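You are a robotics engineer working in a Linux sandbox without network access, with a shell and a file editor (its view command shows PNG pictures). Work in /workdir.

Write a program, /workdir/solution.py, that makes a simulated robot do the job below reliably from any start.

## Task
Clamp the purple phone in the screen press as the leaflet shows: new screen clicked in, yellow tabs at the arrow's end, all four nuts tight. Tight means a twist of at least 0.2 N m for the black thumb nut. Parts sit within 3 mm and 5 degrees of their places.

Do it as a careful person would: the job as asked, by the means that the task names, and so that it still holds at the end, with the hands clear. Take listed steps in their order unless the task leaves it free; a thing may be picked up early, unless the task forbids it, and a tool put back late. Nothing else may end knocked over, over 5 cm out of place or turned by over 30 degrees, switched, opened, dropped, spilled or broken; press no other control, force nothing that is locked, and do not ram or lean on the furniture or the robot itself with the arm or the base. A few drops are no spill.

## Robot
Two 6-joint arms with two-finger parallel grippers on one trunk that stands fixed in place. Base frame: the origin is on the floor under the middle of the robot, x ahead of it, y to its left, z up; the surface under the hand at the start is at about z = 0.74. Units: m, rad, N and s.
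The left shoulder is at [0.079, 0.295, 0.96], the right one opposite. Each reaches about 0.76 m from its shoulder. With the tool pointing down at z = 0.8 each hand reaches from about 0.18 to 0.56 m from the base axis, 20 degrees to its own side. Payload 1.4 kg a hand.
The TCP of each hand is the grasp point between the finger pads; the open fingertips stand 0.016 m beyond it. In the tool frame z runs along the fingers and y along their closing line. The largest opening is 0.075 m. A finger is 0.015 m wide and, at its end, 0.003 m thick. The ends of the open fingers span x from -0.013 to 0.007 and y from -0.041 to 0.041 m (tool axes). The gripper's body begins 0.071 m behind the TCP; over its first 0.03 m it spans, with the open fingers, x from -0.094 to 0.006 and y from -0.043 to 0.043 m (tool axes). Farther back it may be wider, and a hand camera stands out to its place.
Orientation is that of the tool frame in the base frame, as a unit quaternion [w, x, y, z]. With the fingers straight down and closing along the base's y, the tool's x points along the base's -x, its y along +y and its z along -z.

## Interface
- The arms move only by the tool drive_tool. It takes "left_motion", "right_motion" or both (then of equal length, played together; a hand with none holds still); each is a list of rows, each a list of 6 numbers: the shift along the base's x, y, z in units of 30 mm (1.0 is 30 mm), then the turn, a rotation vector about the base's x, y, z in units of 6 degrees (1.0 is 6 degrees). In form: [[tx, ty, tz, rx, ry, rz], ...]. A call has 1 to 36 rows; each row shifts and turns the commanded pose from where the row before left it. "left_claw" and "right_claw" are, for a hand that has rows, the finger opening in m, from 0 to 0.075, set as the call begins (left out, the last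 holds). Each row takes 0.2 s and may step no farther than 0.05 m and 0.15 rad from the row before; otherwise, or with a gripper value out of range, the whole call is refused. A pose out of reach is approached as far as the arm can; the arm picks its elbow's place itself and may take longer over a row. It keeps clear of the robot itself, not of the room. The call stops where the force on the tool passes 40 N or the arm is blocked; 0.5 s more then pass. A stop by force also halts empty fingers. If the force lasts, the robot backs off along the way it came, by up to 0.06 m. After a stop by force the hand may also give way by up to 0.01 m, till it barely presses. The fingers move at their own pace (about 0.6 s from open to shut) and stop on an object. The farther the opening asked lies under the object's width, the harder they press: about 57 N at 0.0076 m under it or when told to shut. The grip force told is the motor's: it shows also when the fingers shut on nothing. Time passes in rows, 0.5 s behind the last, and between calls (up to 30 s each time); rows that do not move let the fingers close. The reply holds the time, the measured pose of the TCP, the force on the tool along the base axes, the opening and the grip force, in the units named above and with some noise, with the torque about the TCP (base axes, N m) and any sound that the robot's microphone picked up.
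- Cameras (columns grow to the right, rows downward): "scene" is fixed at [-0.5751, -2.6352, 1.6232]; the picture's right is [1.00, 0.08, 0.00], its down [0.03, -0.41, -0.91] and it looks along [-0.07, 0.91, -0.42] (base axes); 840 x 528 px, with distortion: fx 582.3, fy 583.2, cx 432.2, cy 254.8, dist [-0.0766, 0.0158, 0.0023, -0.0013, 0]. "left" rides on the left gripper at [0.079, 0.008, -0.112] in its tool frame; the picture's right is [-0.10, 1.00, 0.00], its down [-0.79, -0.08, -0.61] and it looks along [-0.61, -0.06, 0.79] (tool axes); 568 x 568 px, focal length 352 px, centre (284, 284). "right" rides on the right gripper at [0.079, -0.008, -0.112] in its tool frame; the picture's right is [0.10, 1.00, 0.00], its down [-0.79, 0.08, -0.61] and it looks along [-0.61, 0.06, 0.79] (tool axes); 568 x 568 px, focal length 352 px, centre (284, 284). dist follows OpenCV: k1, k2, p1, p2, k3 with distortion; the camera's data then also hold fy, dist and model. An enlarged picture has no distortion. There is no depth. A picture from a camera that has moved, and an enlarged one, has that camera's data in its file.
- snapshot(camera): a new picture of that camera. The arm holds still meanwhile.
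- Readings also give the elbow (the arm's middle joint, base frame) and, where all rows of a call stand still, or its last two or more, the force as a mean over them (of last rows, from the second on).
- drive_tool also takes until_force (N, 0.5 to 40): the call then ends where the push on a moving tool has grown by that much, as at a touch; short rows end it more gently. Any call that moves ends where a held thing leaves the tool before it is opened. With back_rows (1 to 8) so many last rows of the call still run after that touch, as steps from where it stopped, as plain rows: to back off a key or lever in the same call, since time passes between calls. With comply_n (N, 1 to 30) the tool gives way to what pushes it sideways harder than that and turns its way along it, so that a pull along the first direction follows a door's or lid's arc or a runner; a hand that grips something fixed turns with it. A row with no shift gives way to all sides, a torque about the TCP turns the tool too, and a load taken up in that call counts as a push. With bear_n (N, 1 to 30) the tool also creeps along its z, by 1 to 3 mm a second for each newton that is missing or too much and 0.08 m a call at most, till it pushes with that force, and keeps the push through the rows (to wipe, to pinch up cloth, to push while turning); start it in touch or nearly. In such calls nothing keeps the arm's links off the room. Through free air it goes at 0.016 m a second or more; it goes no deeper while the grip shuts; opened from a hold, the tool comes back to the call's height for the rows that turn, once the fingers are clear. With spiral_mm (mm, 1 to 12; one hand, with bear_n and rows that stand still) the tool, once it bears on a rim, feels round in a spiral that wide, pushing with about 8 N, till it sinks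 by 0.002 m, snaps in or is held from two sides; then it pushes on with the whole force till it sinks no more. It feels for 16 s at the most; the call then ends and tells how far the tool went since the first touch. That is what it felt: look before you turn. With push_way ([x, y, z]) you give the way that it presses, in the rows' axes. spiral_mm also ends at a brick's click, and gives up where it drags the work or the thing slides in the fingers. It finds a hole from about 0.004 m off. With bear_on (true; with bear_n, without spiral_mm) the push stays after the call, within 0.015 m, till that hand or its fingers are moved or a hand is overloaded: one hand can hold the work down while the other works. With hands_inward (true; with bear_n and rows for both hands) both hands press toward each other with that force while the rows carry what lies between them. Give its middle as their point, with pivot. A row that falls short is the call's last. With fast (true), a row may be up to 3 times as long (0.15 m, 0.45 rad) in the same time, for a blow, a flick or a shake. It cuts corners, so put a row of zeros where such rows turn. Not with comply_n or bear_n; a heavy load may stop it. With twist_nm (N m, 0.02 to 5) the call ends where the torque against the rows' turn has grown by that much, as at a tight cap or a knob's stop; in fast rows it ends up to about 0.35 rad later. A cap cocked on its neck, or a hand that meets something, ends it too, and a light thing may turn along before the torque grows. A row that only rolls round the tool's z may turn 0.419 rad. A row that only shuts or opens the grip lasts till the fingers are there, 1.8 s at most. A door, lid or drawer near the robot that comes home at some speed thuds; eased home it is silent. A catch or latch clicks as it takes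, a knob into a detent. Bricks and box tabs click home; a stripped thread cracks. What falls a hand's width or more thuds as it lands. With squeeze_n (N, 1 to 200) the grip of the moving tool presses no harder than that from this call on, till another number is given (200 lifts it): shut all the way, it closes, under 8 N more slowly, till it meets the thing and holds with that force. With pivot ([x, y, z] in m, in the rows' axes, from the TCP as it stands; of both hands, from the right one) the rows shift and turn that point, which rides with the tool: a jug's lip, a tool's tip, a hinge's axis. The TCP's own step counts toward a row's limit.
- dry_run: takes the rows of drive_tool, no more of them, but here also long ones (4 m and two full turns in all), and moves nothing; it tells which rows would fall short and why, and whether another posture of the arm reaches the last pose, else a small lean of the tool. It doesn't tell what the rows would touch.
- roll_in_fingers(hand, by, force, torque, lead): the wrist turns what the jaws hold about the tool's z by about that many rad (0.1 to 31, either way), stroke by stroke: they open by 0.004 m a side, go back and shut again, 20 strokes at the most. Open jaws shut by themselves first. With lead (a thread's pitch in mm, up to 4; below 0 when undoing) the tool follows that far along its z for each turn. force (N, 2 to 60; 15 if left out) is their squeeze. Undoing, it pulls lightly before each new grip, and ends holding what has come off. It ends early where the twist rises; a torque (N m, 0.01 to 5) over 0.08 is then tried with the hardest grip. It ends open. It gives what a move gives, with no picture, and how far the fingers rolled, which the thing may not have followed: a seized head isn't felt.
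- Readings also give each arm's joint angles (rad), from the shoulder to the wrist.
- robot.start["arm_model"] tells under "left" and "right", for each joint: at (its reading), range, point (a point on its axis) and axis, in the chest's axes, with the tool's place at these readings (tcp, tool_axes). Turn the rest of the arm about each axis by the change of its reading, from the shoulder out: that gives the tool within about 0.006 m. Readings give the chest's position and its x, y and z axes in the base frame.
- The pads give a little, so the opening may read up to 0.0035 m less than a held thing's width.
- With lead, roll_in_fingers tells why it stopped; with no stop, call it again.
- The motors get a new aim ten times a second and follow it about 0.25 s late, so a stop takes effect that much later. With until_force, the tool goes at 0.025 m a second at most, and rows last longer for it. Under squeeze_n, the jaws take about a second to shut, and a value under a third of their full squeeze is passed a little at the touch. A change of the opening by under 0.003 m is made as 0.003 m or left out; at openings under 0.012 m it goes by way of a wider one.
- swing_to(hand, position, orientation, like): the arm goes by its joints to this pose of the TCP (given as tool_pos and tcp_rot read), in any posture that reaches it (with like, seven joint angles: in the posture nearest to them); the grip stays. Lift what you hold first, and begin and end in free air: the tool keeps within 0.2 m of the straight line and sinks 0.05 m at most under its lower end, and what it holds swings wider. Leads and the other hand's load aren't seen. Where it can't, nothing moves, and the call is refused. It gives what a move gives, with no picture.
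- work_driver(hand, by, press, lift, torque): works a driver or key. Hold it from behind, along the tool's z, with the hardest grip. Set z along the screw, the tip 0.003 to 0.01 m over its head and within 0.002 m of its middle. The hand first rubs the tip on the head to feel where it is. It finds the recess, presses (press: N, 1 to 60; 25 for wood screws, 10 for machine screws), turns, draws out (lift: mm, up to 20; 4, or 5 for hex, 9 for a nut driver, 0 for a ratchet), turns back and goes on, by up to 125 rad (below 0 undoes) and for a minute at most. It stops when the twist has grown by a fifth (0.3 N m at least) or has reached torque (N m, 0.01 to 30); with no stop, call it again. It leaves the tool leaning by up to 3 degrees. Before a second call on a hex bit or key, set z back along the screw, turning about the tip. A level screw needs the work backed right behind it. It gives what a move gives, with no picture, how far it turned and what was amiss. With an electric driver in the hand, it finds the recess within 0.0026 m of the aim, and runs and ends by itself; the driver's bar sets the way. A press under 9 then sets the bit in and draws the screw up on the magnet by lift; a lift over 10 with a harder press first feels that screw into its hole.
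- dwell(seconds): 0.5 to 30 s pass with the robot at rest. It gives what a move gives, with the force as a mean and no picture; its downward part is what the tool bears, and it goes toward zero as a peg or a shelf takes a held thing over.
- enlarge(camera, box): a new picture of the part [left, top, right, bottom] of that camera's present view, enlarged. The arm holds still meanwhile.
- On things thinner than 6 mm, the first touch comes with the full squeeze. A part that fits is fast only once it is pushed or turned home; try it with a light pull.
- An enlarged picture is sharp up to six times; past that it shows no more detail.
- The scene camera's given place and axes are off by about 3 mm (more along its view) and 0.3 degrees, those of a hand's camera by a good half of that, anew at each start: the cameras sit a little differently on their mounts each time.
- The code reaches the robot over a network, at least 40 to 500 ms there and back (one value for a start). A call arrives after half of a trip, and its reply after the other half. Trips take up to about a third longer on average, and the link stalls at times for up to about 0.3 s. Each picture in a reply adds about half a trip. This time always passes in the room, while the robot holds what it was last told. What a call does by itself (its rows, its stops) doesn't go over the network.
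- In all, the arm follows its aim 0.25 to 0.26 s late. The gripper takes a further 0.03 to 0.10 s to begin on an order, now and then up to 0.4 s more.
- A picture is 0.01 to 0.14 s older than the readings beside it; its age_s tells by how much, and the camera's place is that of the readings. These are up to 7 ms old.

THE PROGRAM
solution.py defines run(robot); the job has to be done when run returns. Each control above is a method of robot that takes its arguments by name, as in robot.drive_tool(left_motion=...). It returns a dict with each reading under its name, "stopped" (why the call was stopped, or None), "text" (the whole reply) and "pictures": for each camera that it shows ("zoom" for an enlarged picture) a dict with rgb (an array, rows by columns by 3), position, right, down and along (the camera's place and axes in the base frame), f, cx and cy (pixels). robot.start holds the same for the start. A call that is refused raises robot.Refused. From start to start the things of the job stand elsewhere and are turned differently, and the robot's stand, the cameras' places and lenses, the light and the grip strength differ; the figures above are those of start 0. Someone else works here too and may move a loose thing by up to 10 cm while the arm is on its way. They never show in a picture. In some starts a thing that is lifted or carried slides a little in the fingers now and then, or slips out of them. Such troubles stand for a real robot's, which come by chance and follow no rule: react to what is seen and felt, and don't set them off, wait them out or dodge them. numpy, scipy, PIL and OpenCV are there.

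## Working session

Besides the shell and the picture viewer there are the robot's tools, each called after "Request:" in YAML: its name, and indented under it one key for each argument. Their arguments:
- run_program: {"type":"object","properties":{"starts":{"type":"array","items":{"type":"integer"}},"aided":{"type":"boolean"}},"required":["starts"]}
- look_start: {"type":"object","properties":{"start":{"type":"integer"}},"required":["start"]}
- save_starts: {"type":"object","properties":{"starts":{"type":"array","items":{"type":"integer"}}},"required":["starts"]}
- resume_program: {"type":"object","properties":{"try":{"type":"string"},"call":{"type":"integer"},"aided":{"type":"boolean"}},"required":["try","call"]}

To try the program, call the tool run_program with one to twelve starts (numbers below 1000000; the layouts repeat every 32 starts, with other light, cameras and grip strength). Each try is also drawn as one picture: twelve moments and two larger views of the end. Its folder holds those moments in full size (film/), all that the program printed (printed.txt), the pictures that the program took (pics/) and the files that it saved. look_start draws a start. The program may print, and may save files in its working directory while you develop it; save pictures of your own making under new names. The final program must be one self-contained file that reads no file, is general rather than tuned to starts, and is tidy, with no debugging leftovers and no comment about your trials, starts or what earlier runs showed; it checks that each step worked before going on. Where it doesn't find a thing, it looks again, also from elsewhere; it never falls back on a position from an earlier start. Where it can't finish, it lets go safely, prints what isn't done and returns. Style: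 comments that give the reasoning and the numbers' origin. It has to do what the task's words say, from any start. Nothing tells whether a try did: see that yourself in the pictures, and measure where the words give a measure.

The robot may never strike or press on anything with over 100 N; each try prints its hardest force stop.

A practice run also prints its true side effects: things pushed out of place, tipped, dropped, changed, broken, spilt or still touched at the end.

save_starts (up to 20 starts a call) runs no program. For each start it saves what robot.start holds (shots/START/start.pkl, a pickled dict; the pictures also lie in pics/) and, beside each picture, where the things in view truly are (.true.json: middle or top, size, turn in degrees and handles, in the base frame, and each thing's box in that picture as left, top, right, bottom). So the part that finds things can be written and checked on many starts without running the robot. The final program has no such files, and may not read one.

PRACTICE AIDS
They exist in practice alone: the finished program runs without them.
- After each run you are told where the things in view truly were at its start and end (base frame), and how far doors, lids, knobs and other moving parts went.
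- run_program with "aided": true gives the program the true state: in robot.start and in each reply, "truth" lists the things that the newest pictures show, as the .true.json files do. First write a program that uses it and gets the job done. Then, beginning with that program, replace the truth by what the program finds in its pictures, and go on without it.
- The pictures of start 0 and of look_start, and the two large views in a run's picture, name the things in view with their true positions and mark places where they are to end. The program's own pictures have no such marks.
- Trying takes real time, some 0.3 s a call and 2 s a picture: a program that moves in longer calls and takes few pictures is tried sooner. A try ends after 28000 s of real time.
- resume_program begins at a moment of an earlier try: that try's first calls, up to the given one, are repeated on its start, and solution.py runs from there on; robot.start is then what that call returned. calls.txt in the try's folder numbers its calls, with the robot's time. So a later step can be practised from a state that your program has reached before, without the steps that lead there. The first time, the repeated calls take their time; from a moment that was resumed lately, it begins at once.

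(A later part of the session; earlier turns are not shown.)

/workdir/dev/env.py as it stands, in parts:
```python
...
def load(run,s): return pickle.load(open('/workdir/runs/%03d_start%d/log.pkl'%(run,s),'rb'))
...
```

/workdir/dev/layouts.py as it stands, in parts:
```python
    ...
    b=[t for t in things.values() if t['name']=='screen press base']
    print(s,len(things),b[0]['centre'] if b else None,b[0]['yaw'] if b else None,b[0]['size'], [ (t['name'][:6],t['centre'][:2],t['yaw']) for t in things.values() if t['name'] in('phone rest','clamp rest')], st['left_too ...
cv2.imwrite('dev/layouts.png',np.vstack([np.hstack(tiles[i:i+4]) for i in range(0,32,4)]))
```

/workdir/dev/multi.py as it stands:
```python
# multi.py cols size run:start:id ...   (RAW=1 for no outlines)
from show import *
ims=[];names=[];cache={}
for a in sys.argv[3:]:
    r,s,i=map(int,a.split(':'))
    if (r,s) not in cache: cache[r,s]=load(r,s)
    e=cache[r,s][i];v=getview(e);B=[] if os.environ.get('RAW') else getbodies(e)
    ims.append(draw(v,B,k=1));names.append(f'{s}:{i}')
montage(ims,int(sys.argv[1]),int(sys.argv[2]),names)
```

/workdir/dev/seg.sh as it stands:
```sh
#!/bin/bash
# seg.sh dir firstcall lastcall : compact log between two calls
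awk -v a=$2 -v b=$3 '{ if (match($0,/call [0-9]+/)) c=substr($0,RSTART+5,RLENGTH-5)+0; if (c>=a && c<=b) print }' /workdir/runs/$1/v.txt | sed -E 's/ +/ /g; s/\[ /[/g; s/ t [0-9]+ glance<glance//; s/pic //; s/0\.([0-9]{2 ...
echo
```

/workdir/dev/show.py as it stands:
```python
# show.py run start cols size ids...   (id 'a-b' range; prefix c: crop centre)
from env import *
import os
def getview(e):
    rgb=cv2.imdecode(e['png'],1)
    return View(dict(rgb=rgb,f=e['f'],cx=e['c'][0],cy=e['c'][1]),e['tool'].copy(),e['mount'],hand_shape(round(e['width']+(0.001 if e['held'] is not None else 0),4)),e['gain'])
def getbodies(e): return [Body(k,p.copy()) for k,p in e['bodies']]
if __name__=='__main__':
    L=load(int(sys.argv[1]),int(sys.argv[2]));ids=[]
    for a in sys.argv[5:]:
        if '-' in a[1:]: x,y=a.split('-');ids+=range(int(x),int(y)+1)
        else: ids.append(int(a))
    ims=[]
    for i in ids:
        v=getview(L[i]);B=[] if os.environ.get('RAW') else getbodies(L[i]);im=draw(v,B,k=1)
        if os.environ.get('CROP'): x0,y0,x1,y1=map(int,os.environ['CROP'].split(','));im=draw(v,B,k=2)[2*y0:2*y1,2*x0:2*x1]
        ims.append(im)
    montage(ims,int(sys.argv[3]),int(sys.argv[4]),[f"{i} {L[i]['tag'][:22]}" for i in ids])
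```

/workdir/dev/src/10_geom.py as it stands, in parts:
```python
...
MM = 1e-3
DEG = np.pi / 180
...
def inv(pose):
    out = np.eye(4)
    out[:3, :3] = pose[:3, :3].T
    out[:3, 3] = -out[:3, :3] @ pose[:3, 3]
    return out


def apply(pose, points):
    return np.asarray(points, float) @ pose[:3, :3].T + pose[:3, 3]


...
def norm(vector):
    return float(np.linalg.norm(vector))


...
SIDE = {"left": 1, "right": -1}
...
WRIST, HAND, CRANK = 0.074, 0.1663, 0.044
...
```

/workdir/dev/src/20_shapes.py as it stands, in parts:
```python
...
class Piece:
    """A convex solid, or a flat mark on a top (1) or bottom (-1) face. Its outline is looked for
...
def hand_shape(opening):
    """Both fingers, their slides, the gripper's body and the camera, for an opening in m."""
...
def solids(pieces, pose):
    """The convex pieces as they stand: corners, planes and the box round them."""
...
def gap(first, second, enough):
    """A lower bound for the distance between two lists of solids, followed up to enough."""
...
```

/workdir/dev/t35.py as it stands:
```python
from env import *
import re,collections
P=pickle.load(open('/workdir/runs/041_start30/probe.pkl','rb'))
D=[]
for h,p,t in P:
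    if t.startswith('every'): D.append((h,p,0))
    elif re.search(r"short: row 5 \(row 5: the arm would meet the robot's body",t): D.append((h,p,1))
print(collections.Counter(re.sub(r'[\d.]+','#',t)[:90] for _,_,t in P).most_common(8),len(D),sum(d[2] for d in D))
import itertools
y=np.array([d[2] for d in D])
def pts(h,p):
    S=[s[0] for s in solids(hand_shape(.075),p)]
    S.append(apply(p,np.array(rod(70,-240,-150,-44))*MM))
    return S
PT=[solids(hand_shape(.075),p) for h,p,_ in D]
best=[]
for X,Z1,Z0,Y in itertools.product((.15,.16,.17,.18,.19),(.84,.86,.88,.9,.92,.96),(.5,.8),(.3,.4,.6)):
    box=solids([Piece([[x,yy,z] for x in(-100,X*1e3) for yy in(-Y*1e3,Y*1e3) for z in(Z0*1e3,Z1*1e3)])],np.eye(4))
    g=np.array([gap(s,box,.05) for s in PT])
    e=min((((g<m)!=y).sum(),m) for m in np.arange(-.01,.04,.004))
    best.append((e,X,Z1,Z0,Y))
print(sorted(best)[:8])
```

View /workdir/dev/v.png

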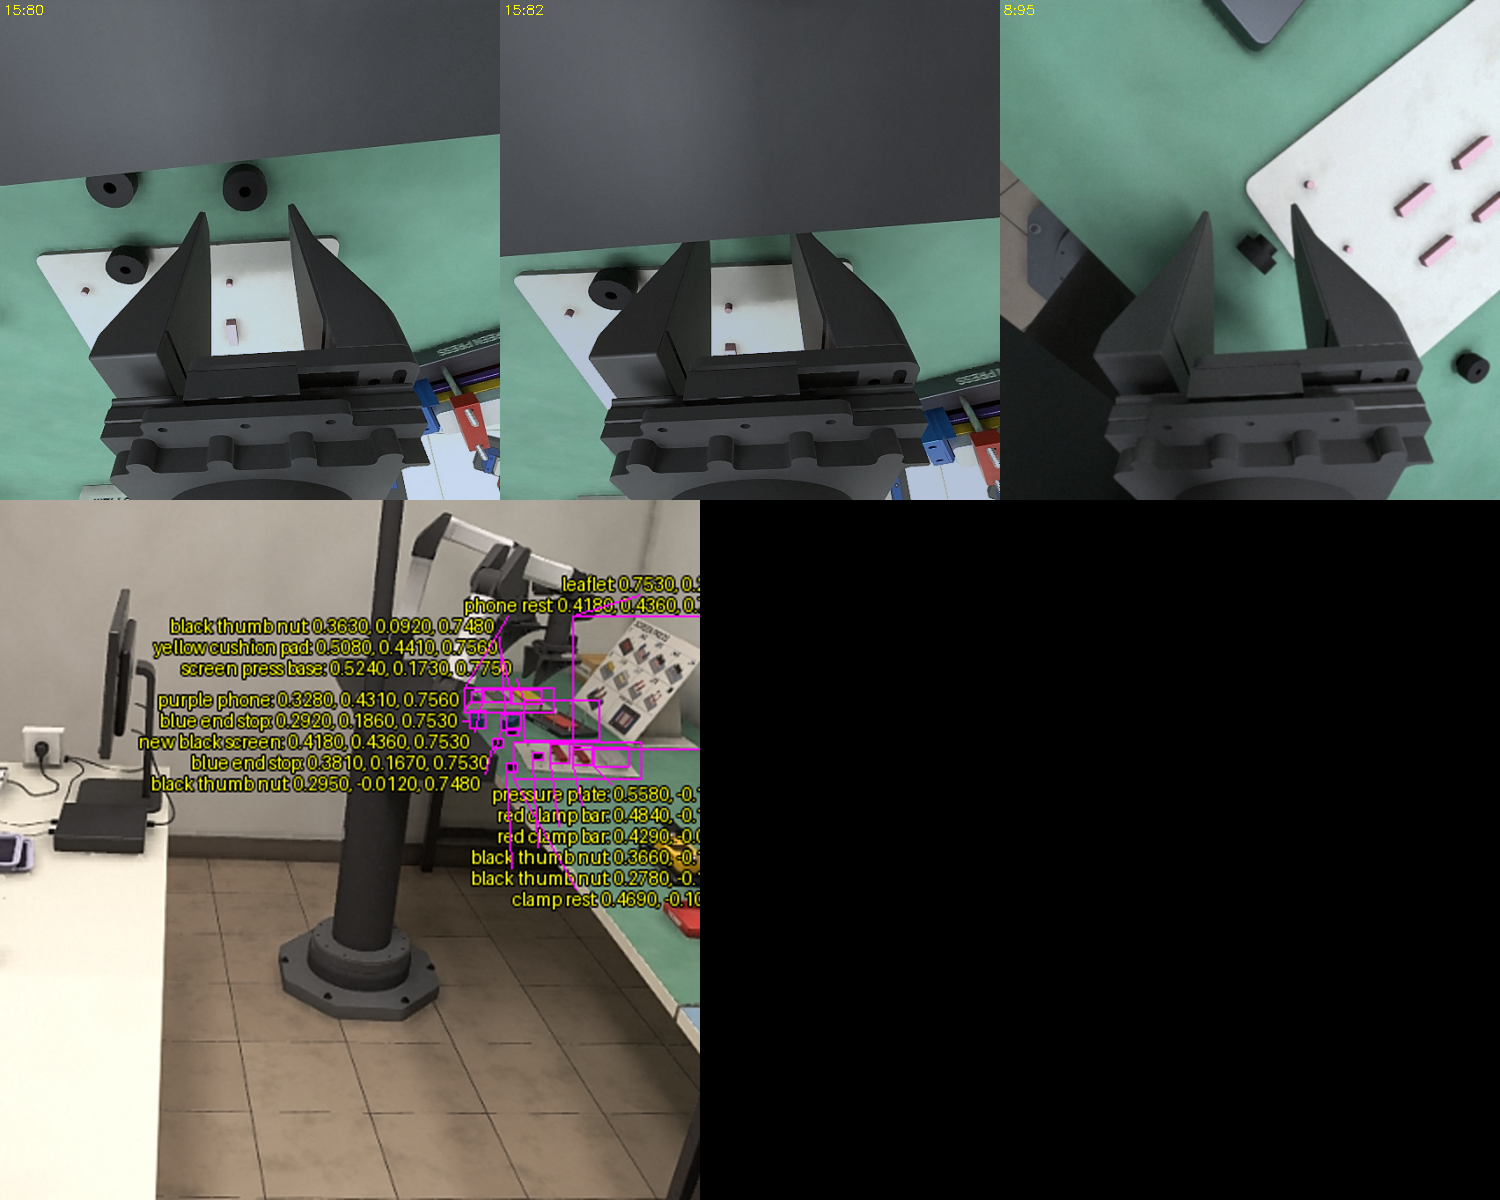

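```bash
cd /workdir/dev; cat > t36.py <<'E'
exec(open('t35.py').read().split('PT=')[0].replace("print(coll","(coll"))
def B(x0,x1,y0,y1,z0,z1): return solids([Piece(list(itertools.product((x0,x1),(y0,y1),(z0,z1))))],np.eye(4))
PT=[solids(hand_shape(.075),np.diag([1,SIDE[h],1,1])@p@np.diag([1,SIDE[h],1,1])) for h,p,_ in D]
def G(box,sel): return np.array([gap(s[sel],box,.06) for s in PT])
sh=B(-100,170,-400,400,835,860)
g1=G(sh,slice(0,-1));g2=G(sh,slice(-1,None))
res=[]
for X,W,Z in itertools.product((130,150,170,190),(50,80),(900,950,1000)):
    mb=B(0,X,300-W,300+W,860,Z);g3=G(mb,slice(None))
    for m1,m2,m3 in itertools.product((0,.005,.01,.015,.02),(-.03,-.02,-.01,0,.01),(0,.01,.02)):
        pr=(g1<m1)|(g2<m2)|(g3<m3);res.append((int((pr!=y).sum()),int((y&~pr).sum()),X,W,Z,m1,m2,m3))
print(sorted(res)[:6])
_,_,X,W,Z,m1,m2,m3=sorted(res)[0];g3=G(B(0,X,300-W,300+W,860,Z),slice(None))
for k in np.flatnonzero(y&(g1>.008)&(g2>.002)&(g3>.012)):
    h,p,_=D[k];print(h,np.round(p[:3,3]/MM),np.round(apply(p,[-CRANK,0,-HAND])/MM),np.round(apply(p,[.09,0,-.12])/MM),np.round([g1[k]/MM,g2[k]/MM,g3[k]/MM]))
E
python3 t36.py 2>&1 | cut -c1-400 | head -40
```

```text
[(68, 17, 130, 50, 900, 0, -0.02, 0), (70, 16, 130, 80, 900, 0, -0.02, 0), (70, 21, 130, 50, 900, 0, -0.03, 0), (72, 20, 130, 80, 900, 0, -0.03, 0), (73, 17, 130, 50, 900, 0, -0.02, 0.01), (74, 15, 130, 50, 950, 0, -0.02, 0)]
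left [215. 452. 810.] [206. 460. 982.] [122. 534. 894.] [ 9. 60. 58.]
left [186. 404. 812.] [246. 472. 957.] [153. 366. 953.] [18. 60. 32.]
left [173. 494. 796.] [177. 493. 968.] [ 61. 522. 891.] [29. 60. 60.]
right [ 175. -480.  827.] [ 126. -508.  990.] [ 246. -440.  954.] [24. 60. 60.]
left [183. 470. 836.] [ 192.  460. 1008.] [108. 550. 939.] [11. 60. 57.]
right [ 225. -458.  814.] [ 199. -473.  983.] [ 310. -407.  925.] [17. 60. 60.]
left [239. 475. 766.] [138. 498. 902.] [276. 467. 911.] [20. 60. 60.]
right [ 190. -407.  839.] [ 217. -435. 1006.] [ 127. -339.  956.] [25. 60. 32.]
left [216. 365. 875.] [ 205.  359. 1047.] [107. 307. 959.] [22. 60. 34.]
left [198. 450. 790.] [179. 485. 958.] [244. 369. 908.] [ 9. 31. 59.]
right [ 182. -493.  760.] [  78. -511.  896.] [ 217. -488.  906.] [35. 60. 60.]
left [197. 481. 798.] [ 87. 482. 930.] [228. 481. 945.] [21. 60. 60.]
```

```bash
cd /workdir/dev; cat > t36.py <<'E'
exec(open('t35.py').read().split('PT=')[0].replace("print(coll","(coll"))
from scipy.optimize import minimize
PP=np.array([np.diag([1,SIDE[h],1,1])@p@np.diag([1,SIDE[h],1,1]) for h,p,_ in D])
def dist(Q,lo,hi):
    d=np.maximum(lo-Q,Q-hi);return np.linalg.norm(np.maximum(d,0),axis=-1)+np.minimum(d.max(-1),0)
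def g(x):
    out=[]
    for k in range(4):
        c=np.array([x[3*k],0,x[3*k+1]])*MM;Q=(PP[:,:3,:3]@c+PP[:,:3,3])/MM
        out.append(dist(Q,np.array([-100,-x[12],x[13]]),np.array([170,x[12],860]))-x[3*k+2])
        out.append(dist(Q,np.array([0,300-x[14],860]),np.array([x[15],300+x[14],x[16]]))-x[3*k+2])
    return np.min(out,0)
x0=np.array([0,-10,30, -40,-90,60, -44,-160,50, 85,-120,20, 440,830,50,130,900.])
best=None;rng=np.random.default_rng(0)
for t in range(12):
    r=minimize(lambda x:np.logaddexp(0,np.where(y,1,-1)*g(x)/3).sum()+1e-3*((x-x0)**2).sum(),x0+rng.normal(0,10,17),method='Powell')
    if best is None or r.fun<best.fun: best=r
x=best.x;print(best.fun,np.round(x));G=g(x)
for m in (0,5,10,15): print(m,(y&(G>m)).sum(),(~y&(G<m)).sum())
E
python3 t36.py 2>&1 | cut -c1-400 | head -40
```

```text
98.8088159077527 [  -2.   10.   23.  -33.  -73.   65.  -32. -153.   65.   78. -120.   14.  435.  830.   43.  140.  952.]
0 17 15
5 6 45
10 0 82
15 0 114
```

```bash
cd /workdir/dev; grep -n "^ *\(19[89]\|20[0-5]\)\b" ../runs/040_start13/calls.txt | cut -c1-420; head -3 ../runs/040_start13/calls.txt | cut -c1-200; python3 - <<'E'
from show import *
L=load(40,13)
for i in (54,55,60,61):
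    r=L[i]['reply'];print(i,r['right_tool_pos'],r['right_force'],r['right_joint angles'],r['text'][:330].replace('\n',' ') if i==61 else '')
E
./seg.sh 040_start13 336 420 260; python3 multi.py 3 500 40:13:55 40:13:60 40:13:61
```

```text
198:198 454.2 s snapshot
199:199 457.6 s drive_tool
200:200 458.1 s snapshot
201:201 461.4 s drive_tool
202:202 463.2 s drive_tool
203:203 465.5 s drive_tool
204:204 465.9 s snapshot
205:205 467.6 s drive_tool
1 4.5 s drive_tool
2 5.5 s drive_tool
3 7.4 s drive_tool
54 [0.591, -0.1611, 0.8188] [4.0, 0.9, 0.0] [0.073, 1.134, 0.0, 0.841, 0.967, 0.702, -1.328] 
55 [0.5948, -0.1615, 0.7851] [0.8, -0.6, -1.7] [0.072, 1.194, 0.0, 0.86, 0.883, 0.695, -1.332] 
60 [0.5969, -0.1343, 0.7914] [-3.9, -0.4, 0.2] [0.216, 1.283, 0.0, 0.555, 1.094, 1.054, -1.211] 
61 [0.5916, -0.1341, 0.7796] [-4.3, -1.2, -7.3] [0.216, 1.358, 0.0, 0.445, 1.171, 1.047, -1.211] time_s: 465.5 left_tool_pos: [0.2737, 0.4359, 0.9739] left_tcp_rot: [0.055, -0.211, 0.976, 0.008] left_force: [0.0, 0.1, -0.5] left_ft_torque: [-0.01, 0.0, -0.02] left_grip_width: 0.0631 left_finger_force: 0.0 left_joint angles: [-0.557, -0.005, 0.0, 1.841, 1.197, 1.55, -0.129] left_elbow: [0.076, 0.3101, 1.2239] right_tool_pos:
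 [98 call 337]; tool [0.9 -0.2 1.5 0.1 -0.3 -0.1] phone:.97 base:.64 bar:.71 stop:.90 stop:.91 plate:.91 held .95 [0.3 -0. 0.5 0.1 3.5 -0.1]; settle left [-6.9 2.2 -7.1 0.7 2.2 0.3] F [-14.4 5.4 3.8]
[99 call 348]; caught up base [2.6 -3. 0. 0. 0. -0.1]; tool [-1.5 0.8 -1.9 0.2 0.3 -0. ] phone:.98 pad:.98 base:.68 bar:.76 stop:.86 stop:.93 plate:.60 held .09 [0. 0. 0. 0. 0. 0.]; misfit bar [11.3 -6.7] [-9.8 5.1 -9.6 1. 2.7 0.5]; settle left [-5.6 2.8 -8.6 
[100 call 356]; tool [0.3 0.6 0.4 0. -0. 0.1] bar:.99 stop:1.00 plate:1.00 held .14 [0. 0. 0. 0. 0. 0.]
[101 call 358]; tool [0. 0. 0. 0. 0. 0.] held .15 [0. 0. 0. 0. 0. 0.]
[102 call 360]; tool [0. 0. 0. 0. 0. 0.] held .16 [0. 0. 0. 0. 0. 0.]; trouble 360 lost sight of the base
[103 call 364]; tool [0. 0. 0. 0. 0. 0.] held .22 [0. 0. 0. 0. 0. 0.]; settle left [5.4 -21.3 27.6 -6.4 -1.5 -2.1] F [-3.4 -1.5 10.9]
[104 call 369]; tool [0. 0. 0. 0. 0. 0.] held .24 [0. 0. 0. 0. 0. 0.]; settle left [4.2 -20.1 24.1 -6. -1.4 -2.1] F [-2.3 -2.1 9. ]
[105 call 374]; tool [0. 0. 0. 0. 0. 0.] held .36 [0. 0. 0. 0. 0. 0.]; settle left [0.3 1.5 -0. 0.1 -0.1 0.2] F [0.2 -1.1 0.8]
[106 call 385]; tool [0. 0. 0. 0. 0. 0.] held .33 [0. 0. 0. 0. 0. 0.]; misfit bar [1.6 0.1] [0.4 1.5 -0.1 0.1 -0.1 0.2]; bear 3 {} z 762.0 F [-6. 3.7 6.1] t 912
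[107 call 387]; tool [0. 0. 0. 0. 0. 0.] held .69 [2.3 -0.1 -23.5 -0.2 -16.6 0.2]; misfit bar [21.2 28.5] [0.4 15.4 11.2 -17.6 0.7 -0.4]; bear 4 {} z 761.5 F [-5.5 5.1 7.1] t 917
[108 call 389]; tool [0. 0. 0. 0. 0. 0.] held .71 [1. -0.1 -0.7 -0.3 0.4 -0.1]; misfit bar [21.3 27.9] [0.3 15.4 10.3 -17.9 0.9 -0.3]; put False; grip left 0.026199999999999998 -> 0.0263 0.0 F [-4.6 2.9 2. ]; grip left 0.0363 -> 0.0361 0.1 F [4.8 -3.2 -2. ]
[109 call 395 t 931 pictures_round<find_again]
[110 call 397 t 934 pictures_round<find_again]
[111 call 399 t 937 pictures_round<find_again]; found base [(array([547.5, 171.7, 740.1]), 0)]; misfit bar [337.1 -8.9] [-81.8 -251.6 -26.3 -10.9 17.5 106.3]; misfit bar [323.8 -8.8] [-81.8 -251.6 -26.3 -15.8 -10.9 -72. ]; plan bar left 1.2 yaw 180 pitch 10 le
[112 call 402]; tool [0. 0. 0. 0. 0. 0.] ; trouble 402 lost sight of the bar; grip left 0.0441 -> 0.0439 0.2 F [-1.1 0.6 -0.2]
[113 call 408 t 958 pictures_round<find_again]
[114 call 410 t 961 pictures_round<find_again]
[115 call 412 t 963 pictures_round<find_again]; searched; found bar [(array([459. , -111. , 751.9]), 7)]; misfit bar [337.5 -31.1] [-76.3 -249.2 -36.9 -0.2 -7.4 106.6]; misfit bar [323.3 -31.1] [-76.3 -249.2 -36.9 7.2 -1. -73.2]; plan bar left 3.5 yaw 180 pitc
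[116 call 416]; tool [0.4 0.2 0.3 -0. -0. 0. ] bar:.97; settle left [-0.9 0. -2.4 0.1 0. -0.2] F [5.4 -2.9 -0.6]
[117 call 419]; tool [0.5 0.8 -0.5 0. 0. 0.1] bar:.99; settle left [-0.3 0.1 0.7 0.2 0. -0.2] F [3.9 -2.8 0.3]; grip left 0.0 -> 0.0191 30.7 F [6.4 -5.8 1.8]; 
```

View /workdir/dev/v.png

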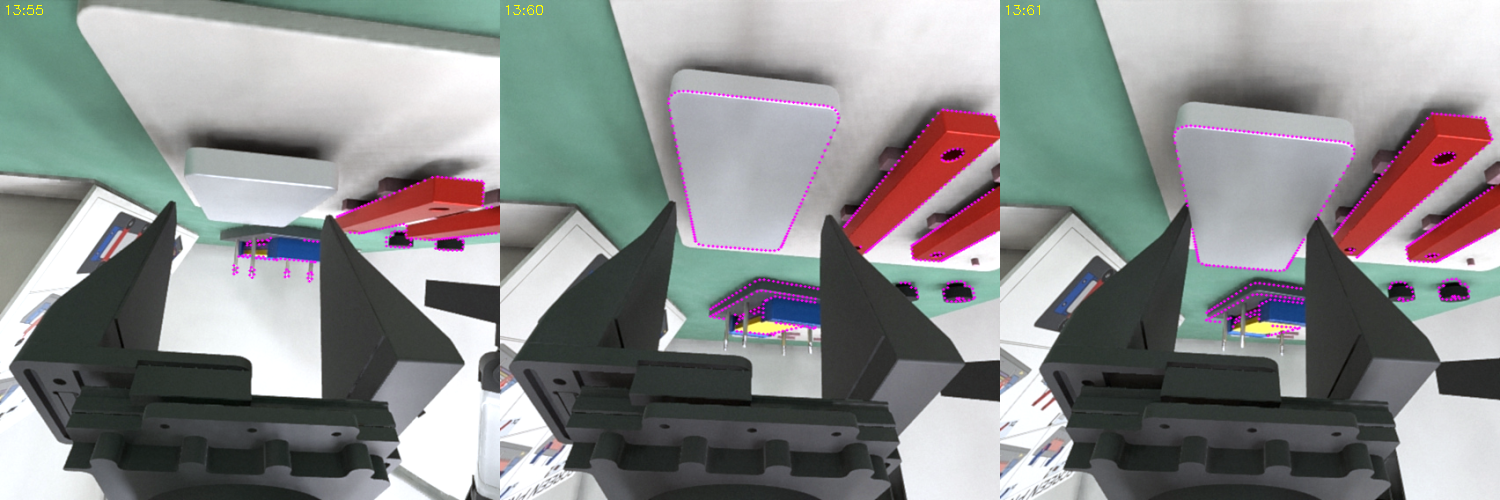

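```bash
cd /workdir/dev; awk '/saved plate/,/call 356/' ../runs/040_start13/v.txt | grep -v "^   misfit.*\[[0-9]\{3\}" | sed -E 's/ +/ /g' | cut -c1-190 | tail -32; python3 multi.py 3 500 40:13:97 40:13:98 40:13:99
```

```text
 [pic 92 call 323 t 752 glance<glance]
 tool [ 0.1 0.2 0.1 0. -0. 0. ] phone:0.99 pad:1.00 base:0.72 bar:0.98 stop:0.81 stop:0.88 plate:0.97 held 0.90 [ 0. 0. 0. 0. -0. 0.]
 misfit bar [ 0.3 -1.3] [ 0.2 -0.1 -1.3 0.1 0. 0.1]
bear 3 {} z 803.4 F [-4.9 1.5 6.8] t 757
 [pic 93 call 325 t 757 glance<glance]
 tool [ 0.1 -0.7 1.2 0.1 -0.2 -0.1] phone:0.98 base:0.77 bar:0.91 stop:0.86 stop:0.77 held 0.73 [-0.4 -0. -0.6 0.1 -1.7 0. ]
 misfit bar [2.1 5.4] [ 1.8 -1. 2.9 -1. -2.2 0. ]
bear 4 {} z 804.2 F [-7.2 2.2 6.6] t 762
 [pic 94 call 327 t 762 glance<glance]
 tool [ 0.3 0.4 0.5 0. -0. 0.1] phone:1.00 base:0.78 bar:0.98 stop:0.85 stop:0.77 plate:0.66 held 0.67 [-0. -0. -0. -0. 0. -0.]
 misfit bar [2. 5.3] [ 1.7 -0.9 3. -1.1 -2. 0.2]
bear 5 {'spiral_mm': 4} z 800.3 F [ 0.7 1.3 11.1] t 780
 [pic 95 call 329 t 780 glance<glance]
 tool [0. 0. 0. 0. 0. 0.] held 0.67 [2.5 0.1 0.4 0.1 3.4 0.1]
 misfit bar [4.7 6.3] [-2.9 -1.4 -1.6 -1.6 -7.8 0.4]
bear 4 {} z 800.9 F [2.7 0.3 6.8] t 786
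 [pic 96 call 331 t 786 glance<glance]
 tool [0. 0. 0. 0. 0. 0.] held 0.61 [ 0.1 0.1 -0.2 -0. 0.7 -0.1]
 misfit bar [4.7 6.1] [-3.1 -1.5 -1.1 -1.6 -6.9 0.5]
bear 8 {} z 799.6 F [-0.8 2.2 11.3] t 791
 [pic 97 call 333 t 791 glance<glance]
 tool [0. 0. 0. 0. 0. 0.] held 0.83 [-1.4 0. 0.1 -0. 1.1 -0. ]
 misfit bar [4.2 4.6] [-2.4 -2. -1.4 -1.3 -5.8 0.6]
 [pic 98 call 337 t 798 glance<glance]
 tool [ 0.9 -0.2 1.5 0.1 -0.3 -0.1] phone:0.97 base:0.64 bar:0.71 stop:0.90 stop:0.91 plate:0.91 held 0.95 [ 0.3 -0. 0.5 0.1 3.5 -0.1]
 settle left [-6.9 2.2 -7.1 0.7 2.2 0.3] F [-14.4 5.4 3.8]
 [pic 99 call 348 t 830 glance<glance]
caught up base [ 2.6 -3. 0. 0. 0. -0.1]
 tool [-1.5 0.8 -1.9 0.2 0.3 -0. ] phone:0.98 pad:0.98 base:0.68 bar:0.76 stop:0.86 stop:0.93 plate:0.60 held 0.09 [0. 0. 0. 0. 0. 0.]
 misfit bar [11.3 -6.7] [-9.8 5.1 -9.6 1. 2.7 0.5]
 settle left [-5.6 2.8 -8.6 0.5 2.3 0.2] F [-26.5 10.8 8.2]
 [pic 100 call 356 t 847 glance<glance]
```

View /workdir/dev/v.png

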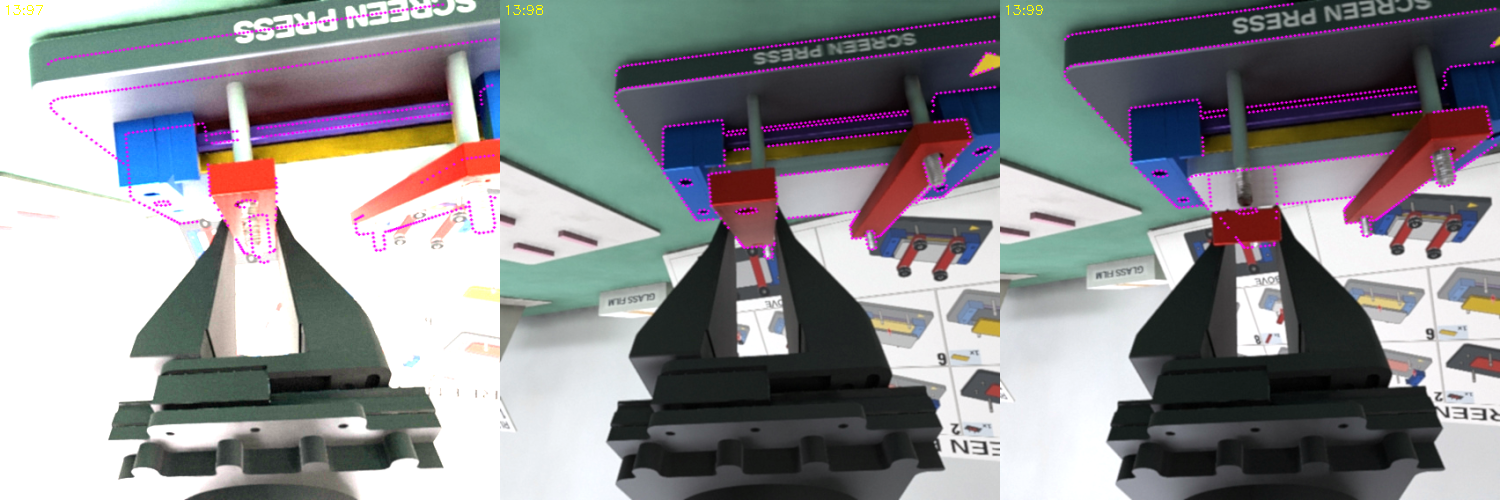

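```bash
cd /workdir/dev; python3 - <<'E'
from show import *
L=load(40,13)
for i in range(90,101):
    e=L[i];r=e['reply'];b=e['bodies'][e['held']][1] if e['held'] is not None else np.eye(4);ih=inv(b)@e['tool']
    print(i,r['left_tool_pos'],r['left_force'],r['left_joint angles'],np.round(e['gain'],2),round(np.arctan2(-ih[2,0],-ih[2,2])/DEG,1),np.round(ih[:3,3]/MM,1))
import collections
for s in (13,10,4,5,19,24):
    L=load(40,s);g=np.array([e['gain'].mean() for e in L]);print(s,np.percentile(g,[0,5,25,50,75,95,100]))
E
grep "plan bar" ../runs/040_start13/v.txt; grep -h "short by" ../runs/040_start*/v.txt | sed -E 's/[0-9.]+/#/g' | cut -c1-170 | sort | uniq -c | sort -rn | head
```

```text
90 [0.5309, 0.1439, 0.8602] [6.3, -2.1, -2.0] [0.314, 0.524, 0.0, 1.763, 0.162, 1.546, -0.026] [1.33 1.33 1.37] 39.1 [11.1  0.1 13.8]
91 [0.5329, 0.1432, 0.8289] [-0.8, 0.8, -1.2] [0.314, 0.586, 0.0, 1.806, 0.047, 1.548, -0.028] [1.11 1.12 1.15] 39.1 [11.1  0.1 13.8]
92 [0.5334, 0.1424, 0.8286] [2.8, -0.8, -0.7] [0.318, 0.59, 0.0, 1.803, 0.047, 1.552, -0.023] [1.23 1.24 1.27] 39.1 [11.1  0.1 13.8]
93 [0.5351, 0.1429, 0.8068] [-4.9, 1.5, 6.8] [0.314, 0.637, 0.0, 1.834, -0.044, 1.546, -0.021] [1.29 1.3  1.33] 37.4 [10.6  0.  13.3]
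94 [0.5347, 0.1424, 0.8068] [-7.2, 2.2, 6.6] [0.314, 0.639, 0.0, 1.829, -0.037, 1.545, -0.019] [1.29 1.31 1.35] 37.4 [10.6  0.  13.3]
95 [0.5289, 0.1416, 0.8032] [0.7, 1.3, 11.1] [0.332, 0.6, 0.0, 2.037, -0.363, 1.581, -0.019] [4.48 4.36 4.24] 40.8 [ 9.8  0.2 14.6]
96 [0.529, 0.1415, 0.8041] [2.7, 0.3, 6.8] [0.33, 0.599, 0.0, 2.035, -0.36, 1.576, -0.017] [4.67 4.62 4.38] 41.5 [ 9.7  0.3 14.4]
97 [0.5289, 0.1413, 0.803] [-0.8, 2.2, 11.3] [0.33, 0.602, 0.0, 2.037, -0.365, 1.578, -0.016] [4.31 4.13 4.  ] 42.6 [11.   0.2 13.3]
98 [0.5064, 0.1477, 0.8239] [-0.1, 0.3, 6.9] [0.321, 0.541, 0.0, 1.874, 0.087, 1.543, -0.021] [1.27 1.29 1.32] 46.2 [12.   0.2 13.1]
99 [0.5255, 0.1457, 0.8225] [-14.4, 5.4, 3.8] [0.316, 0.55, 0.0, 1.957, -0.15, 1.553, -0.021] [1.42 1.43 1.47] 46.2 [12.   0.2 13.1]
100 [0.5742, 0.1258, 0.8818] [-3.2, 1.3, 1.9] [0.318, 0.527, 0.0, 1.911, -0.346, 1.536, -0.021] [1.49 1.48 1.54] 46.2 [12.   0.2 13.1]
13 [0.87 0.93 1.04 1.11 1.23 1.39 4.55]
10 [1.02 1.13 1.27 1.33 1.41 1.6  1.77]
4 [0.9  1.06 1.16 1.23 1.31 1.39 1.58]
5 [0.88 0.97 1.05 1.11 1.18 1.29 1.72]
19 [0.96 1.08 1.15 1.21 1.31 1.4  1.64]
24 [0.85 0.95 1.02 1.08 1.19 1.35 1.65]
plan bar left 4.4 yaw 180 pitch 50 lean 0 tip [0.  0.  5.3] to [559.6 203.2 788.6]
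plan bar right 2.2 yaw -0 pitch 10 lean 0 tip [0.  0.  2.4] to [370. 115. 740.]
plan bar left 1.0 yaw -0 pitch 10 lean 0 tip [-5.   0.   2.4] to [559.7 204.  788.6]
plan bar left 2.7 yaw 180 pitch 40 lean 0 tip [0.  0.  4.7] to [535.4 136.7 788.9]
plan bar left 1.2 yaw 180 pitch 10 lean 0 tip [10.  -0.   2.4] to [535.3 138.2 788.8]
plan bar left 3.5 yaw 180 pitch 30 lean 0 tip [30. -0.  4.] to [535.3 138.2 788.8]
     40   call # drive_tool stopped  ["left hand out of reach, approached as far as the arm can: row # (row #: the arm would meet the robot's body; short by # m and # rad)"]
      1   call # drive_tool stopped  ["left hand out of reach, approached as far as the arm can: row # (row #: the arm can't take that pose from this posture; short by # m and # 
```

```bash
cd /workdir/dev; cat > pushes.py <<'E'
import sys,re,glob
from collections import defaultdict
out=defaultdict(list)
for n in sys.argv[1:]:
  for f in sorted(glob.glob('/workdir/runs/%03d_start*/v.txt'%int(n))):
    s=f.split('start')[1].split('/')[0];seq=[];want=False;kind=None;pitch='';al=0
    for l in open(f):
        m=re.match(r'plan (\w+) \w+ [\d.]+ yaw \S+ pitch (\S+).*to \[.* ([\d.]+) ?\]',l)
        if m and float(m[3])>750: kind,pitch=m[1],m[2]
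        if l.startswith('take'): seq=[];al=0;kind=l.split()[1]
        if l.startswith('  settle'): al+=1
        if l.startswith('bear'): want='s' if 'spiral' in l else ''
        m=re.match(r'\s+misfit (\w+) \[\s*(\S+)\s+(\S+?)\s*\]',l)
        if m and want is not False: seq.append(want+m[3]);want=False
        if l.startswith('sits'):
            out[kind].append(f"{s}p{pitch}a{al}:{','.join(seq)}"+('' if 'True' in l else '!'));seq=[]
        if l.startswith('put False'): out[kind].append(f"{s}p{pitch}a{al}:{','.join(seq)}X")
for k,v in out.items(): print(k,' '.join(v))
E
python3 pushes.py 40
```

```text
stop 10p-0a1:12.,11.3,s0. 10p-0a2:10.9,-1.3 13p20a1:-0.5 13p10a1:-0.7 15p-0a2:-0.6 15p-0a1:-0.2 19p-0a1:-0.5 19p-0a1:0.8 2p-0a3:0.6 2p-0a1:-0.6 21p20a2:-0.5 21p-0a2:11.8,12.1,s0.7 24p20a1:-0.9 24p10a2:10.5,10.2,s0. 26p-0a1:-0.8 26p20a2:-0.3 29p30a1:-0.1 29p-0a2:-0.7 4p10a6:0.1 4p-0a4:-0.6 5p-10a2:12.5,13.,s3.7 5p-0a2:11.8,12.,s3.9 8p-0a3:-1.4 8p-0a1:-0.9
phone 10p-0a1:4.8 13p10a1:3. 15p-0a1:4.4 19p10a1:3.9 2p10a1:4.1 21p10a1:4.6 24p10a2:5.2 26p30a3:-0.9 29p10a1:5.9 4p10a2:3.8 5p10a1:6. 8p10a1:9.3,-1.2
screen 10p-0a9: 13p-0a3: 15p-0a4: 19p10a4: 21p30a4: 24p-0a7:X 24p-0a4: 26p30a4: 29p10a5: 4p-0a1: 5p-0a5: 8p-0a3:
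pad 10p-0a1:0.7 13p30a2:-0.8 15p-0a1:-0.6 19p30a2:1.4 21p50a3:-0.3 24p20a2:-0.7 26p30a2:-1.4 29p50a1:2. 4p-0a1:1.5 5p-0a1:-1.3 8p-0a1:-1.2
plate 10p20a4:0.2 13p-0a1:1.1 15p30a3:0.3 19p50a2:0. 24p50a1:1.8 4p-0a1:0.2 5p-0a2:-0.6 8p20a2:-0.4
bar 10p-0a5:7.2,7.,s6.6,7.3,7.1,20.1,20.1,s7.8,1.3 10p-0a1:8.,0.5 13p10a1:6.7,-0.8 13p40a7:5.4,5.3,s6.3,6.1,4.6,28.5,27.9X 13p30a2:1.3 15p10a1:7.5,1.3 15p-0a1:6.2,2.1 19p20a2:6.7,7.9,s1.4 19p10a1:7.8,-0.3 24p30a1:1.6 24p20a1:6.8,1.6 4p40a1:0.5 4p30a4:1.5 5p40a2:0.3 5p20a2:6.6,0.6 8p-0a1:20.5,20.4,s7.,0.7 8p-0a1:7.,-0.4
nut 10p-0a2:-0.6 10p-0a1:-0.3 10p-0a2:-0.8 10p-0a2:-0.4 13p25a3:0.2 13p-20a2:-0.4 13p-0a2:-0.6 13p-0a2:-0.4 19p-10a4:-0.2 19p-5a2:-0.5 19p-0a2:0.1 19p-0a1:-0.5 24p-10a3:-0.8 24p-0a2:-0.2 24p-0a1:0.1 24p35a1:4.6,0.6 4p-0a2:-0.3 4p-0a1:-0.1 4p-0a1:-0.2 4p-10a1:-1.1 5p-0a4:0. 5p-0a2:-0.5 5p-0a2:0.3 5p-0a1:-0.4 8p-0a3:0.1
```

```bash
cd /workdir/dev; cat turns.sh; for s in 19 10; do awk '/saved nut/,0' ../runs/040_start$s/v.txt | grep -E "^turn|heard|^stroke|grip" | grep -v "tw 0.25" | python3 -c "
import sys,re
o=[]
for l in sys.stdin:
    if l.startswith('stroke'): o.append(' '.join(l.split()[1:10])+'\n')
    elif 'heard' in l: o.append('<'+l.split('heard: ')[1].split(\"'\")[0]+'>')
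    elif 'grip' in l: o.append('g' if ' 0.0 ->' in l else 'o')
    else:
        t=l.split();o.append(f'[{t[1]} h{t[3]} {t[7]} {t[9]}{t[10][0]}]')
print(re.sub('(go)+','',''.join(o)))"; done
```

```text
#!/bin/bash
# turns.sh dir: the drawing-up strokes
python3 - /workdir/runs/$1/v.txt <<'PY'
import sys,re
o='';last=None;n={}
for l in open(sys.argv[1]):
    if l.startswith('stroke'): o+=re.sub(r' +',' ',re.sub(r'yaw \S+ |lean.*\] ','',l.strip()))[7:]+'; '
    m=re.match(r'turn (\d) h (\S+) sup \S+ tw (\S+) got (\S+) (\w+) Tz (\S+)',l)
    if m:
        if m[3]=='0.25': n[m[1]]=n.get(m[1],0)+1; continue
        if m[3]!=last: o+=f'\n{n if n else ""}tw{m[3]}: '; n={}
        last=m[3]; o+=f'{m[1]}:{m[4]}{"!" if m[5]=="True" else ""}(h{float(m[2]):.1f},{m[6]}) '
    elif 'heard' in l and last: o+=''.join(x[0].upper() for x in re.findall('pop|snap|crack|thud',l))+' '
    elif l.startswith('trouble') and last: o+=l.strip()+' '
print(o)
PY
[582.3 262.7 802.4] left yaw -0 pitch 30 lean
[497.8 343.9 802.9] left yaw -0 pitch -0 lean
[490.3 272.2 803.5] left yaw -0 pitch -0 lean
[589.6 334.3 802.4] left yaw -0 pitch 35 lean
g[0 h-0.63 0.09 80F]og[1 h-0.75 0.09 79F]og[2 h-0.92 0.09 79F]og[1 h-0.90 0.09 79F]og[3 h-0.99 0.09 79F]og[0 h-1.07 0.09 80F]og[1 h-1.01 0.09 79F]og[2 h-1.13 0.09 79F]og[1 h-1.19 0.09 79F]og[3 h-1.19 0.09 79F]og[1 h-1.32 0.09 62T]og[2 h-1.04 0.09 2T]og[0 h-1.21 0.09 80F]og[0 h-1.18 0.09 28T]og[3 h-1.17 0.09 1T]og[3 h-1.12 0.18 4T]og[2 h-0.94 0.18 3T]og[1 h-1.34 0.18 42T]og[0 h-1.18 0.18 2T]og[3 h-1.17 0.28 8T]og[2 h-1.11 0.28 48F]og[1 h-1.49 0.28 48F]og[0 h-1.26 0.28 48F]og[2 h-1.26 0.28 48F]og[1 h-1.58 0.28 48F]og[0 h-1.31 0.28 14T]og[2 h-1.28 0.28 36T]og[1 h-1.57 0.28 1T]o<pop><snap><pop><snap>g[3 h-1.34 0.4 57F]og[2 h-1.33 0.4 4T]og[1 h-1.60 0.4 31T]o<pop><snap>g[0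 h-1.42 0.4 28T]o<pop><snap>g[3 h-1.41 0.4 23T]o<pop><snap>g[3 h-1.39 0.4 20T]og[2 h-1.41 0.4 22T]og[1 h-1.66 0.4 20T]o<pop><snap><pop><snap>g<pop>[0 h-1.48 0.4 3T]<snap>oo
[513.1 301.1 803.7] left yaw -0 pitch -0 lean
[410.1 245.5 804.2] left yaw -0 pitch -0 lean
[476.1 216.7 803.9] left yaw -0 pitch -0 lean
[447.1 329.9 803.8] left yaw -0 pitch -0 lean
g[1 h-0.59 0.09 79F]og[0 h-0.72 0.09 79F]og[3 h-0.72 0.09 79F]og[1 h-0.90 0.09 78F]og[2 h-0.93 0.09 79F]og[0 h-1.02 0.09 79F]og[3 h-0.89 0.09 79F]og<pop>[1 h-1.18 0.09 79F]og[3 h-1.18 0.09 79F]<snap>o<pop>g[2 h-1.00 0.09 2T]og[0 h-1.21 0.09 79F]og[3 h-1.37 0.09 79F]og[0 h-1.41 0.09 79F]og[1 h-1.09 0.09 1T]og[0 h-1.51 0.09 24T]og[3 h-1.68 0.09 76T]og[0 h-1.59 0.18 18T]og[1 h-1.01 0.18 2T]og[3 h-1.75 0.18 31T]<snap>o<pop>g[2 h-1.28 0.18 12T]og[0 h-1.62 0.28 37T]og[1 h-1.05 0.28 11T]og[3 h-1.77 0.28 32T]o<snap>g<pop>[2 h-1.42 0.28 4T]og<snap>[0 h-1.70 0.4 57F]og[1 h-1.13 0.4 15T]og<pop>[3 h-1.94 0.4 49T]o<snap>g<pop>[2 h-1.63 0.4 51T]o<snap>g[0 h-1.81 0.4 57F]og[0 h-1.92 0.4 27T]og[0 h-1.95 0.4 1T]og[1 h-1.17 0.4 15T]og[3 h-1.99 0.4 26T]og[2 h-1.74 0.4 40T]og[0 h-1.90 0.4 12T]og[1 h-1.17 0.4 16T]og[3 h-1.95 0.4 10T]og[2 h-1.73 0.4 9T]oo
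```

```bash
cd /workdir/dev; grep -h "left the tool" -l ../runs/0[2-4]*/v.txt | tr '\n' ' '; echo; grep -H "left the tool" ../runs/040*/v.txt | cut -c1-90; f() { ./seg.sh 040_start$1 $2 $3 2000 | sed -E 's/misfit [a-z]+ \[[0-9]{3}[^;]*; ?//g; s/tool \[[^]]*\]//' | cut -c1-$4; }; f 10 120 142 250; f 4 160 174 300; f 4 334 500 220 | grep -v "^\[[0-9]* call [0-9]*\];  *\(base\|bar\|stop\|$\)" | grep -v pictures_round; f 5 395 420 220
```

```text
../runs/023_start0/v.txt ../runs/028_start2/v.txt ../runs/038_start10/v.txt ../runs/038_start2/v.txt ../runs/040_start10/v.txt ../runs/040_start2/v.txt ../runs/040_start4/v.txt 
../runs/040_start10/v.txt:  call 129 drive_tool stopped stopped in row 4 (left hand): the 
../runs/040_start2/v.txt:  call 51 drive_tool stopped stopped in row 6 (left hand): the he
../runs/040_start2/v.txt:  call 152 drive_tool stopped stopped in row 36 (left hand): the 
../runs/040_start4/v.txt:  call 171 drive_tool stopped stopped in row 6 (left hand): the h
 [41 call 122];  pad:.99 screen:.82; settle left [0.3 -0.4 -0.8 0. 0.1 -0.1] F [0.9 1.6 0.1]
[42 call 124];  pad:.98 screen:.90; settle left [-0. 0.1 -1.2 0.1 -0. -0.1] F [0.2 0.3 -0.8]; grip left 0.0 -> 0.054 14.4 F [0.7 0.2 -1. ]
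[43 call 128];  pad:1.00 held .94 [1. -0.2 -0.3 -0.1 0.1 -0.4]; take screen True; call 129 drive_tool  in row 4 (left hand): the held thing left the tool; the commanded pose is now the []; trouble 129 lost sight of the screen; grip left 0.064 -> 0.06
[44 call 133 t 313 pictures_round<find_again]
[45 call 135 t 316 pictures_round<find_again]
[46 call 137 t 318 pictures_round<find_again]; searched; found screen [(array([419. , 561.2, 751.7]), 0)]; plan screen left 0.2 yaw -0 pitch -0 lean 0 tip [0. 0. -0.7] to [461. 274.7 772.7]
[47 call 140];  pad:1.00 screen:.86; settle left [0.4 0.3 -0.2 -0.1 0.1 0. ] F [-3.6 -3.1 -0.4]
[48 call 142];  pad:1.00 screen:.93; settle left [0.5 0.1 -0.5 0. -0. -0. ] F [1.8 1.3 1.3]; grip left 0.0 -> 0.0538 12.7 F [4.2 0.8 0.7]; 

 [48 call 163];  pad:1.00 held .93 [0.8 -0.1 -0.7 -0. 0.6 -0.1]; take screen True
[49 call 166];  base:.83 stop:.78 stop:.84 phone:.98 held .88 [0. 0. -0. -0. -0. 0.]; settle left [-0.4 -0.3 -0.7 0. 0.2 -0.1] F [2.9 -1.9 -1.2]
[50 call 169];  base:.85 stop:.83 stop:.95 held .69 [0. 0. 0. -0. -0. -0.]; misfit screen [0.8 -0.7] [-0.2 0.8 -0.9 0.1 0.2 -0. ]; call 171 drive_tool  in row 6 (left hand): the held thing left the tool; the commanded pose is now the []; trouble 171 lost sight of the screen; misfit screen [1.8 16.4]
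[51 call 174];  screen:.53 base:.86 stop:.90 stop:1.00 phone:.64; misfit screen [2.2 0.1] [1.1 -0.8 0.1 0. -0. 0.7]; sits screen True .53; == saved screen at call 174; 

 [90 call 335];  base:.65
[91 call 336 t 816 sight_nut<f]; nut True [295.4 72.2 742.2] 1 .95; settle left [-1.4 0.5 -3. 0.1 0.4 -0.2] F [-1.5 0.7 1.3]
[93 call 339 t 822 sight_nut<f]; nut True [294.5 72.2 742. ] 1 .91; settle left [-1. -0. -1.2 -0.1 0.1 -0. ] F [-1.4 1.6 -0.7]; grip left 0.0 -> 0.025 22.3 F [-1.4 -0.2 -0.1]
[100 call 370];  pad:1.00 base:.65 phone:.70
[101 call 371 t 902 sight_nut<f]; nut True [328.1 -6.7 742.7] 0 .95; settle left [0.3 1. -0.7 -0.2 0.2 0.2] F [2.7 -1.5 -1. ]
[103 call 375 t 910 sight_nut<f]; nut True [328.1 -8. 742.9] 0 .94; settle left [-0. -0.7 -0.5 -0.3 0. 0.1] F [-0.7 2.3 0.2]; grip left 0.0 -> 0.0248 22.4 F [-0.1 0.7 0.1]
[110 call 397 t 957 sight_nut<f]; nut True [326.9 -91.5 748.7] 45 .93; take nut False; plan nut left 1.5 yaw 180 pitch -35 lean 0 tip [5. -0. 8.2] to [340. 85. 740.]
[112 call 400 t 961 sight_nut<f]; nut True [326.4 -91.5 749.1] 46 .86; settle left [0.5 0.5 -1.6 0.1 0.1 0. ] F [-0.5 0.6 -0.7]
[114 call 403 t 966 sight_nut<f]; nut True [325.8 -91.2 745. ] 33 .77; take nut False; plan nut left 1.1 yaw 180 pitch -30 lean 0 tip [4.7 -0. 7.7] to [340. 85. 740.]
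[116 call 407 t 972 sight_nut<f]; nut True [327.6 -91.6 749.7] 45 .94; take nut False; plan nut left 1.5 yaw 180 pitch -35 lean 0 tip [5. -0. 8.2] to [340. 85. 740.]
[118 call 410 t 976 sight_nut<f]; nut True [326.4 -91.7 749.1] 46 .85; settle left [0.7 0.3 -1.1 0.1 0.1 0. ] F [-2.1 2.9 0.1]
[120 call 414 t 984 sight_nut<f]; nut True [326.9 -93.5 747.7] 44 .74; settle left [-0. 1. -0.5 0.1 0.1 0. ] F [0.6 -0.5 0.6]; grip left 0.0 -> 0.0255 23.2 F [-0.3 0.5 1.3]
[121 call 420];  held .67 [0.3 -0.1 0.2 0. -0. -0. ]; take nut True
[126 call 434 t 1032 sight_nut<f]; nut True [343.8 84.2 741.1] 1 .94; settle left [-0.4 -0.1 -1.4 0. -0.4 0. ] F [1.7 -1. -0.7]
[128 call 440 t 1047 sight_nut<f]; nut True [343.8 83.9 741.4] 1 .95; settle left [-0.6 0.4 -0.9 0.2 -0.3 -0.1] F [-2.3 1.7 1.2]; grip left 0.0 -> 0.0245 21.9 F [0. 0.1 2.8]
[135 call 459 t 1086 sight_nut<f]; nut True [272.1 -185.8 745. ] 1 .93; call 460 drive_tool stopped ["left hand out of reach, approached as far as the arm can: row 1 (row 1: the arm would meet the robot's body; short by 
[137 call 462 t 1088 sight_nut<f]; nut True [272.2 -185.8 745. ] 1 .95; call 463 drive_tool stopped ["left hand out of reach, approached as far as the arm can: row 1 (row 1: the arm would meet the robot's body; short by 
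[142 call 481 t 1138 sight_nut<f]; nut True [273.6 -185.1 744.9] 1 .93; call 482 drive_tool stopped ["left hand out of reach, approached as far as the arm can: row 1 (row 1: the arm would meet the robot's body; short by 
[144 call 484 t 1141 sight_nut<f]; nut True [273.5 -185.1 745.1] 2 .96; call 485 drive_tool stopped ["left hand out of reach, approached as far as the arm can: row 1 (row 1: the arm would meet the robot's body; short by 

 [123 call 398];  base:.93 bar:1.00 bar:.98 stop:.98 plate:1.00 held 1.00 [-0. 0. 0. 0. 0. -0.]; misfit nut [0.1 -0.1] [-0. -0.1 -0.1 -0. -0.1 0. ]; bear 3 {} z 824.8 F [-3.8 2.1 4.7] t 853
[124 call 400];  base:.92 bar:1.00 bar:.97 stop:1.00 plate:1.00 held .76 [0. 0. 0. -0. 0. -0.]; misfit nut [0.5 0.3] [0.5 -0. 0.3 0.2 -0.4 -0.1]; put True; grip left 0.032 -> 0.0321 0.0 F [-0.6 -0.1 2. ]
[125 call 403];  base:.89 bar:1.00 bar:1.00 stop:.98 nut:.91 plate:1.00; misfit nut [0.2 0.1] [0.1 -0.1 0.1 0.3 0.4 0. ]; sits nut True .91; plan nut left 1.7 yaw -90 pitch 25 lean 0 tip [-0. -0.8 5.4] to [457.8 221.3 80
[126 call 406];  
[127 call 407 t 863 sight_nut<f]; nut False [321.8 -209.5 740. ] 0 .64; trouble 407 lost sight of the nut; grip left 0.049100000000000005 -> 0.0491 0.0 F [3.2 -4. 0. ]
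[128 call 413 t 879 pictures_round<find_again]
[129 call 415 t 881 pictures_round<find_again]
[130 call 417 t 883 pictures_round<find_again]; searched; found nut [(array([325.9, -202.3, 748.5]), 30)]; plan nut right 1.0 yaw 180 pitch -15 lean 0 tip [3.6 -0. 6.1] to [340. 70. 740.]
[131 call 420];  ; 
```

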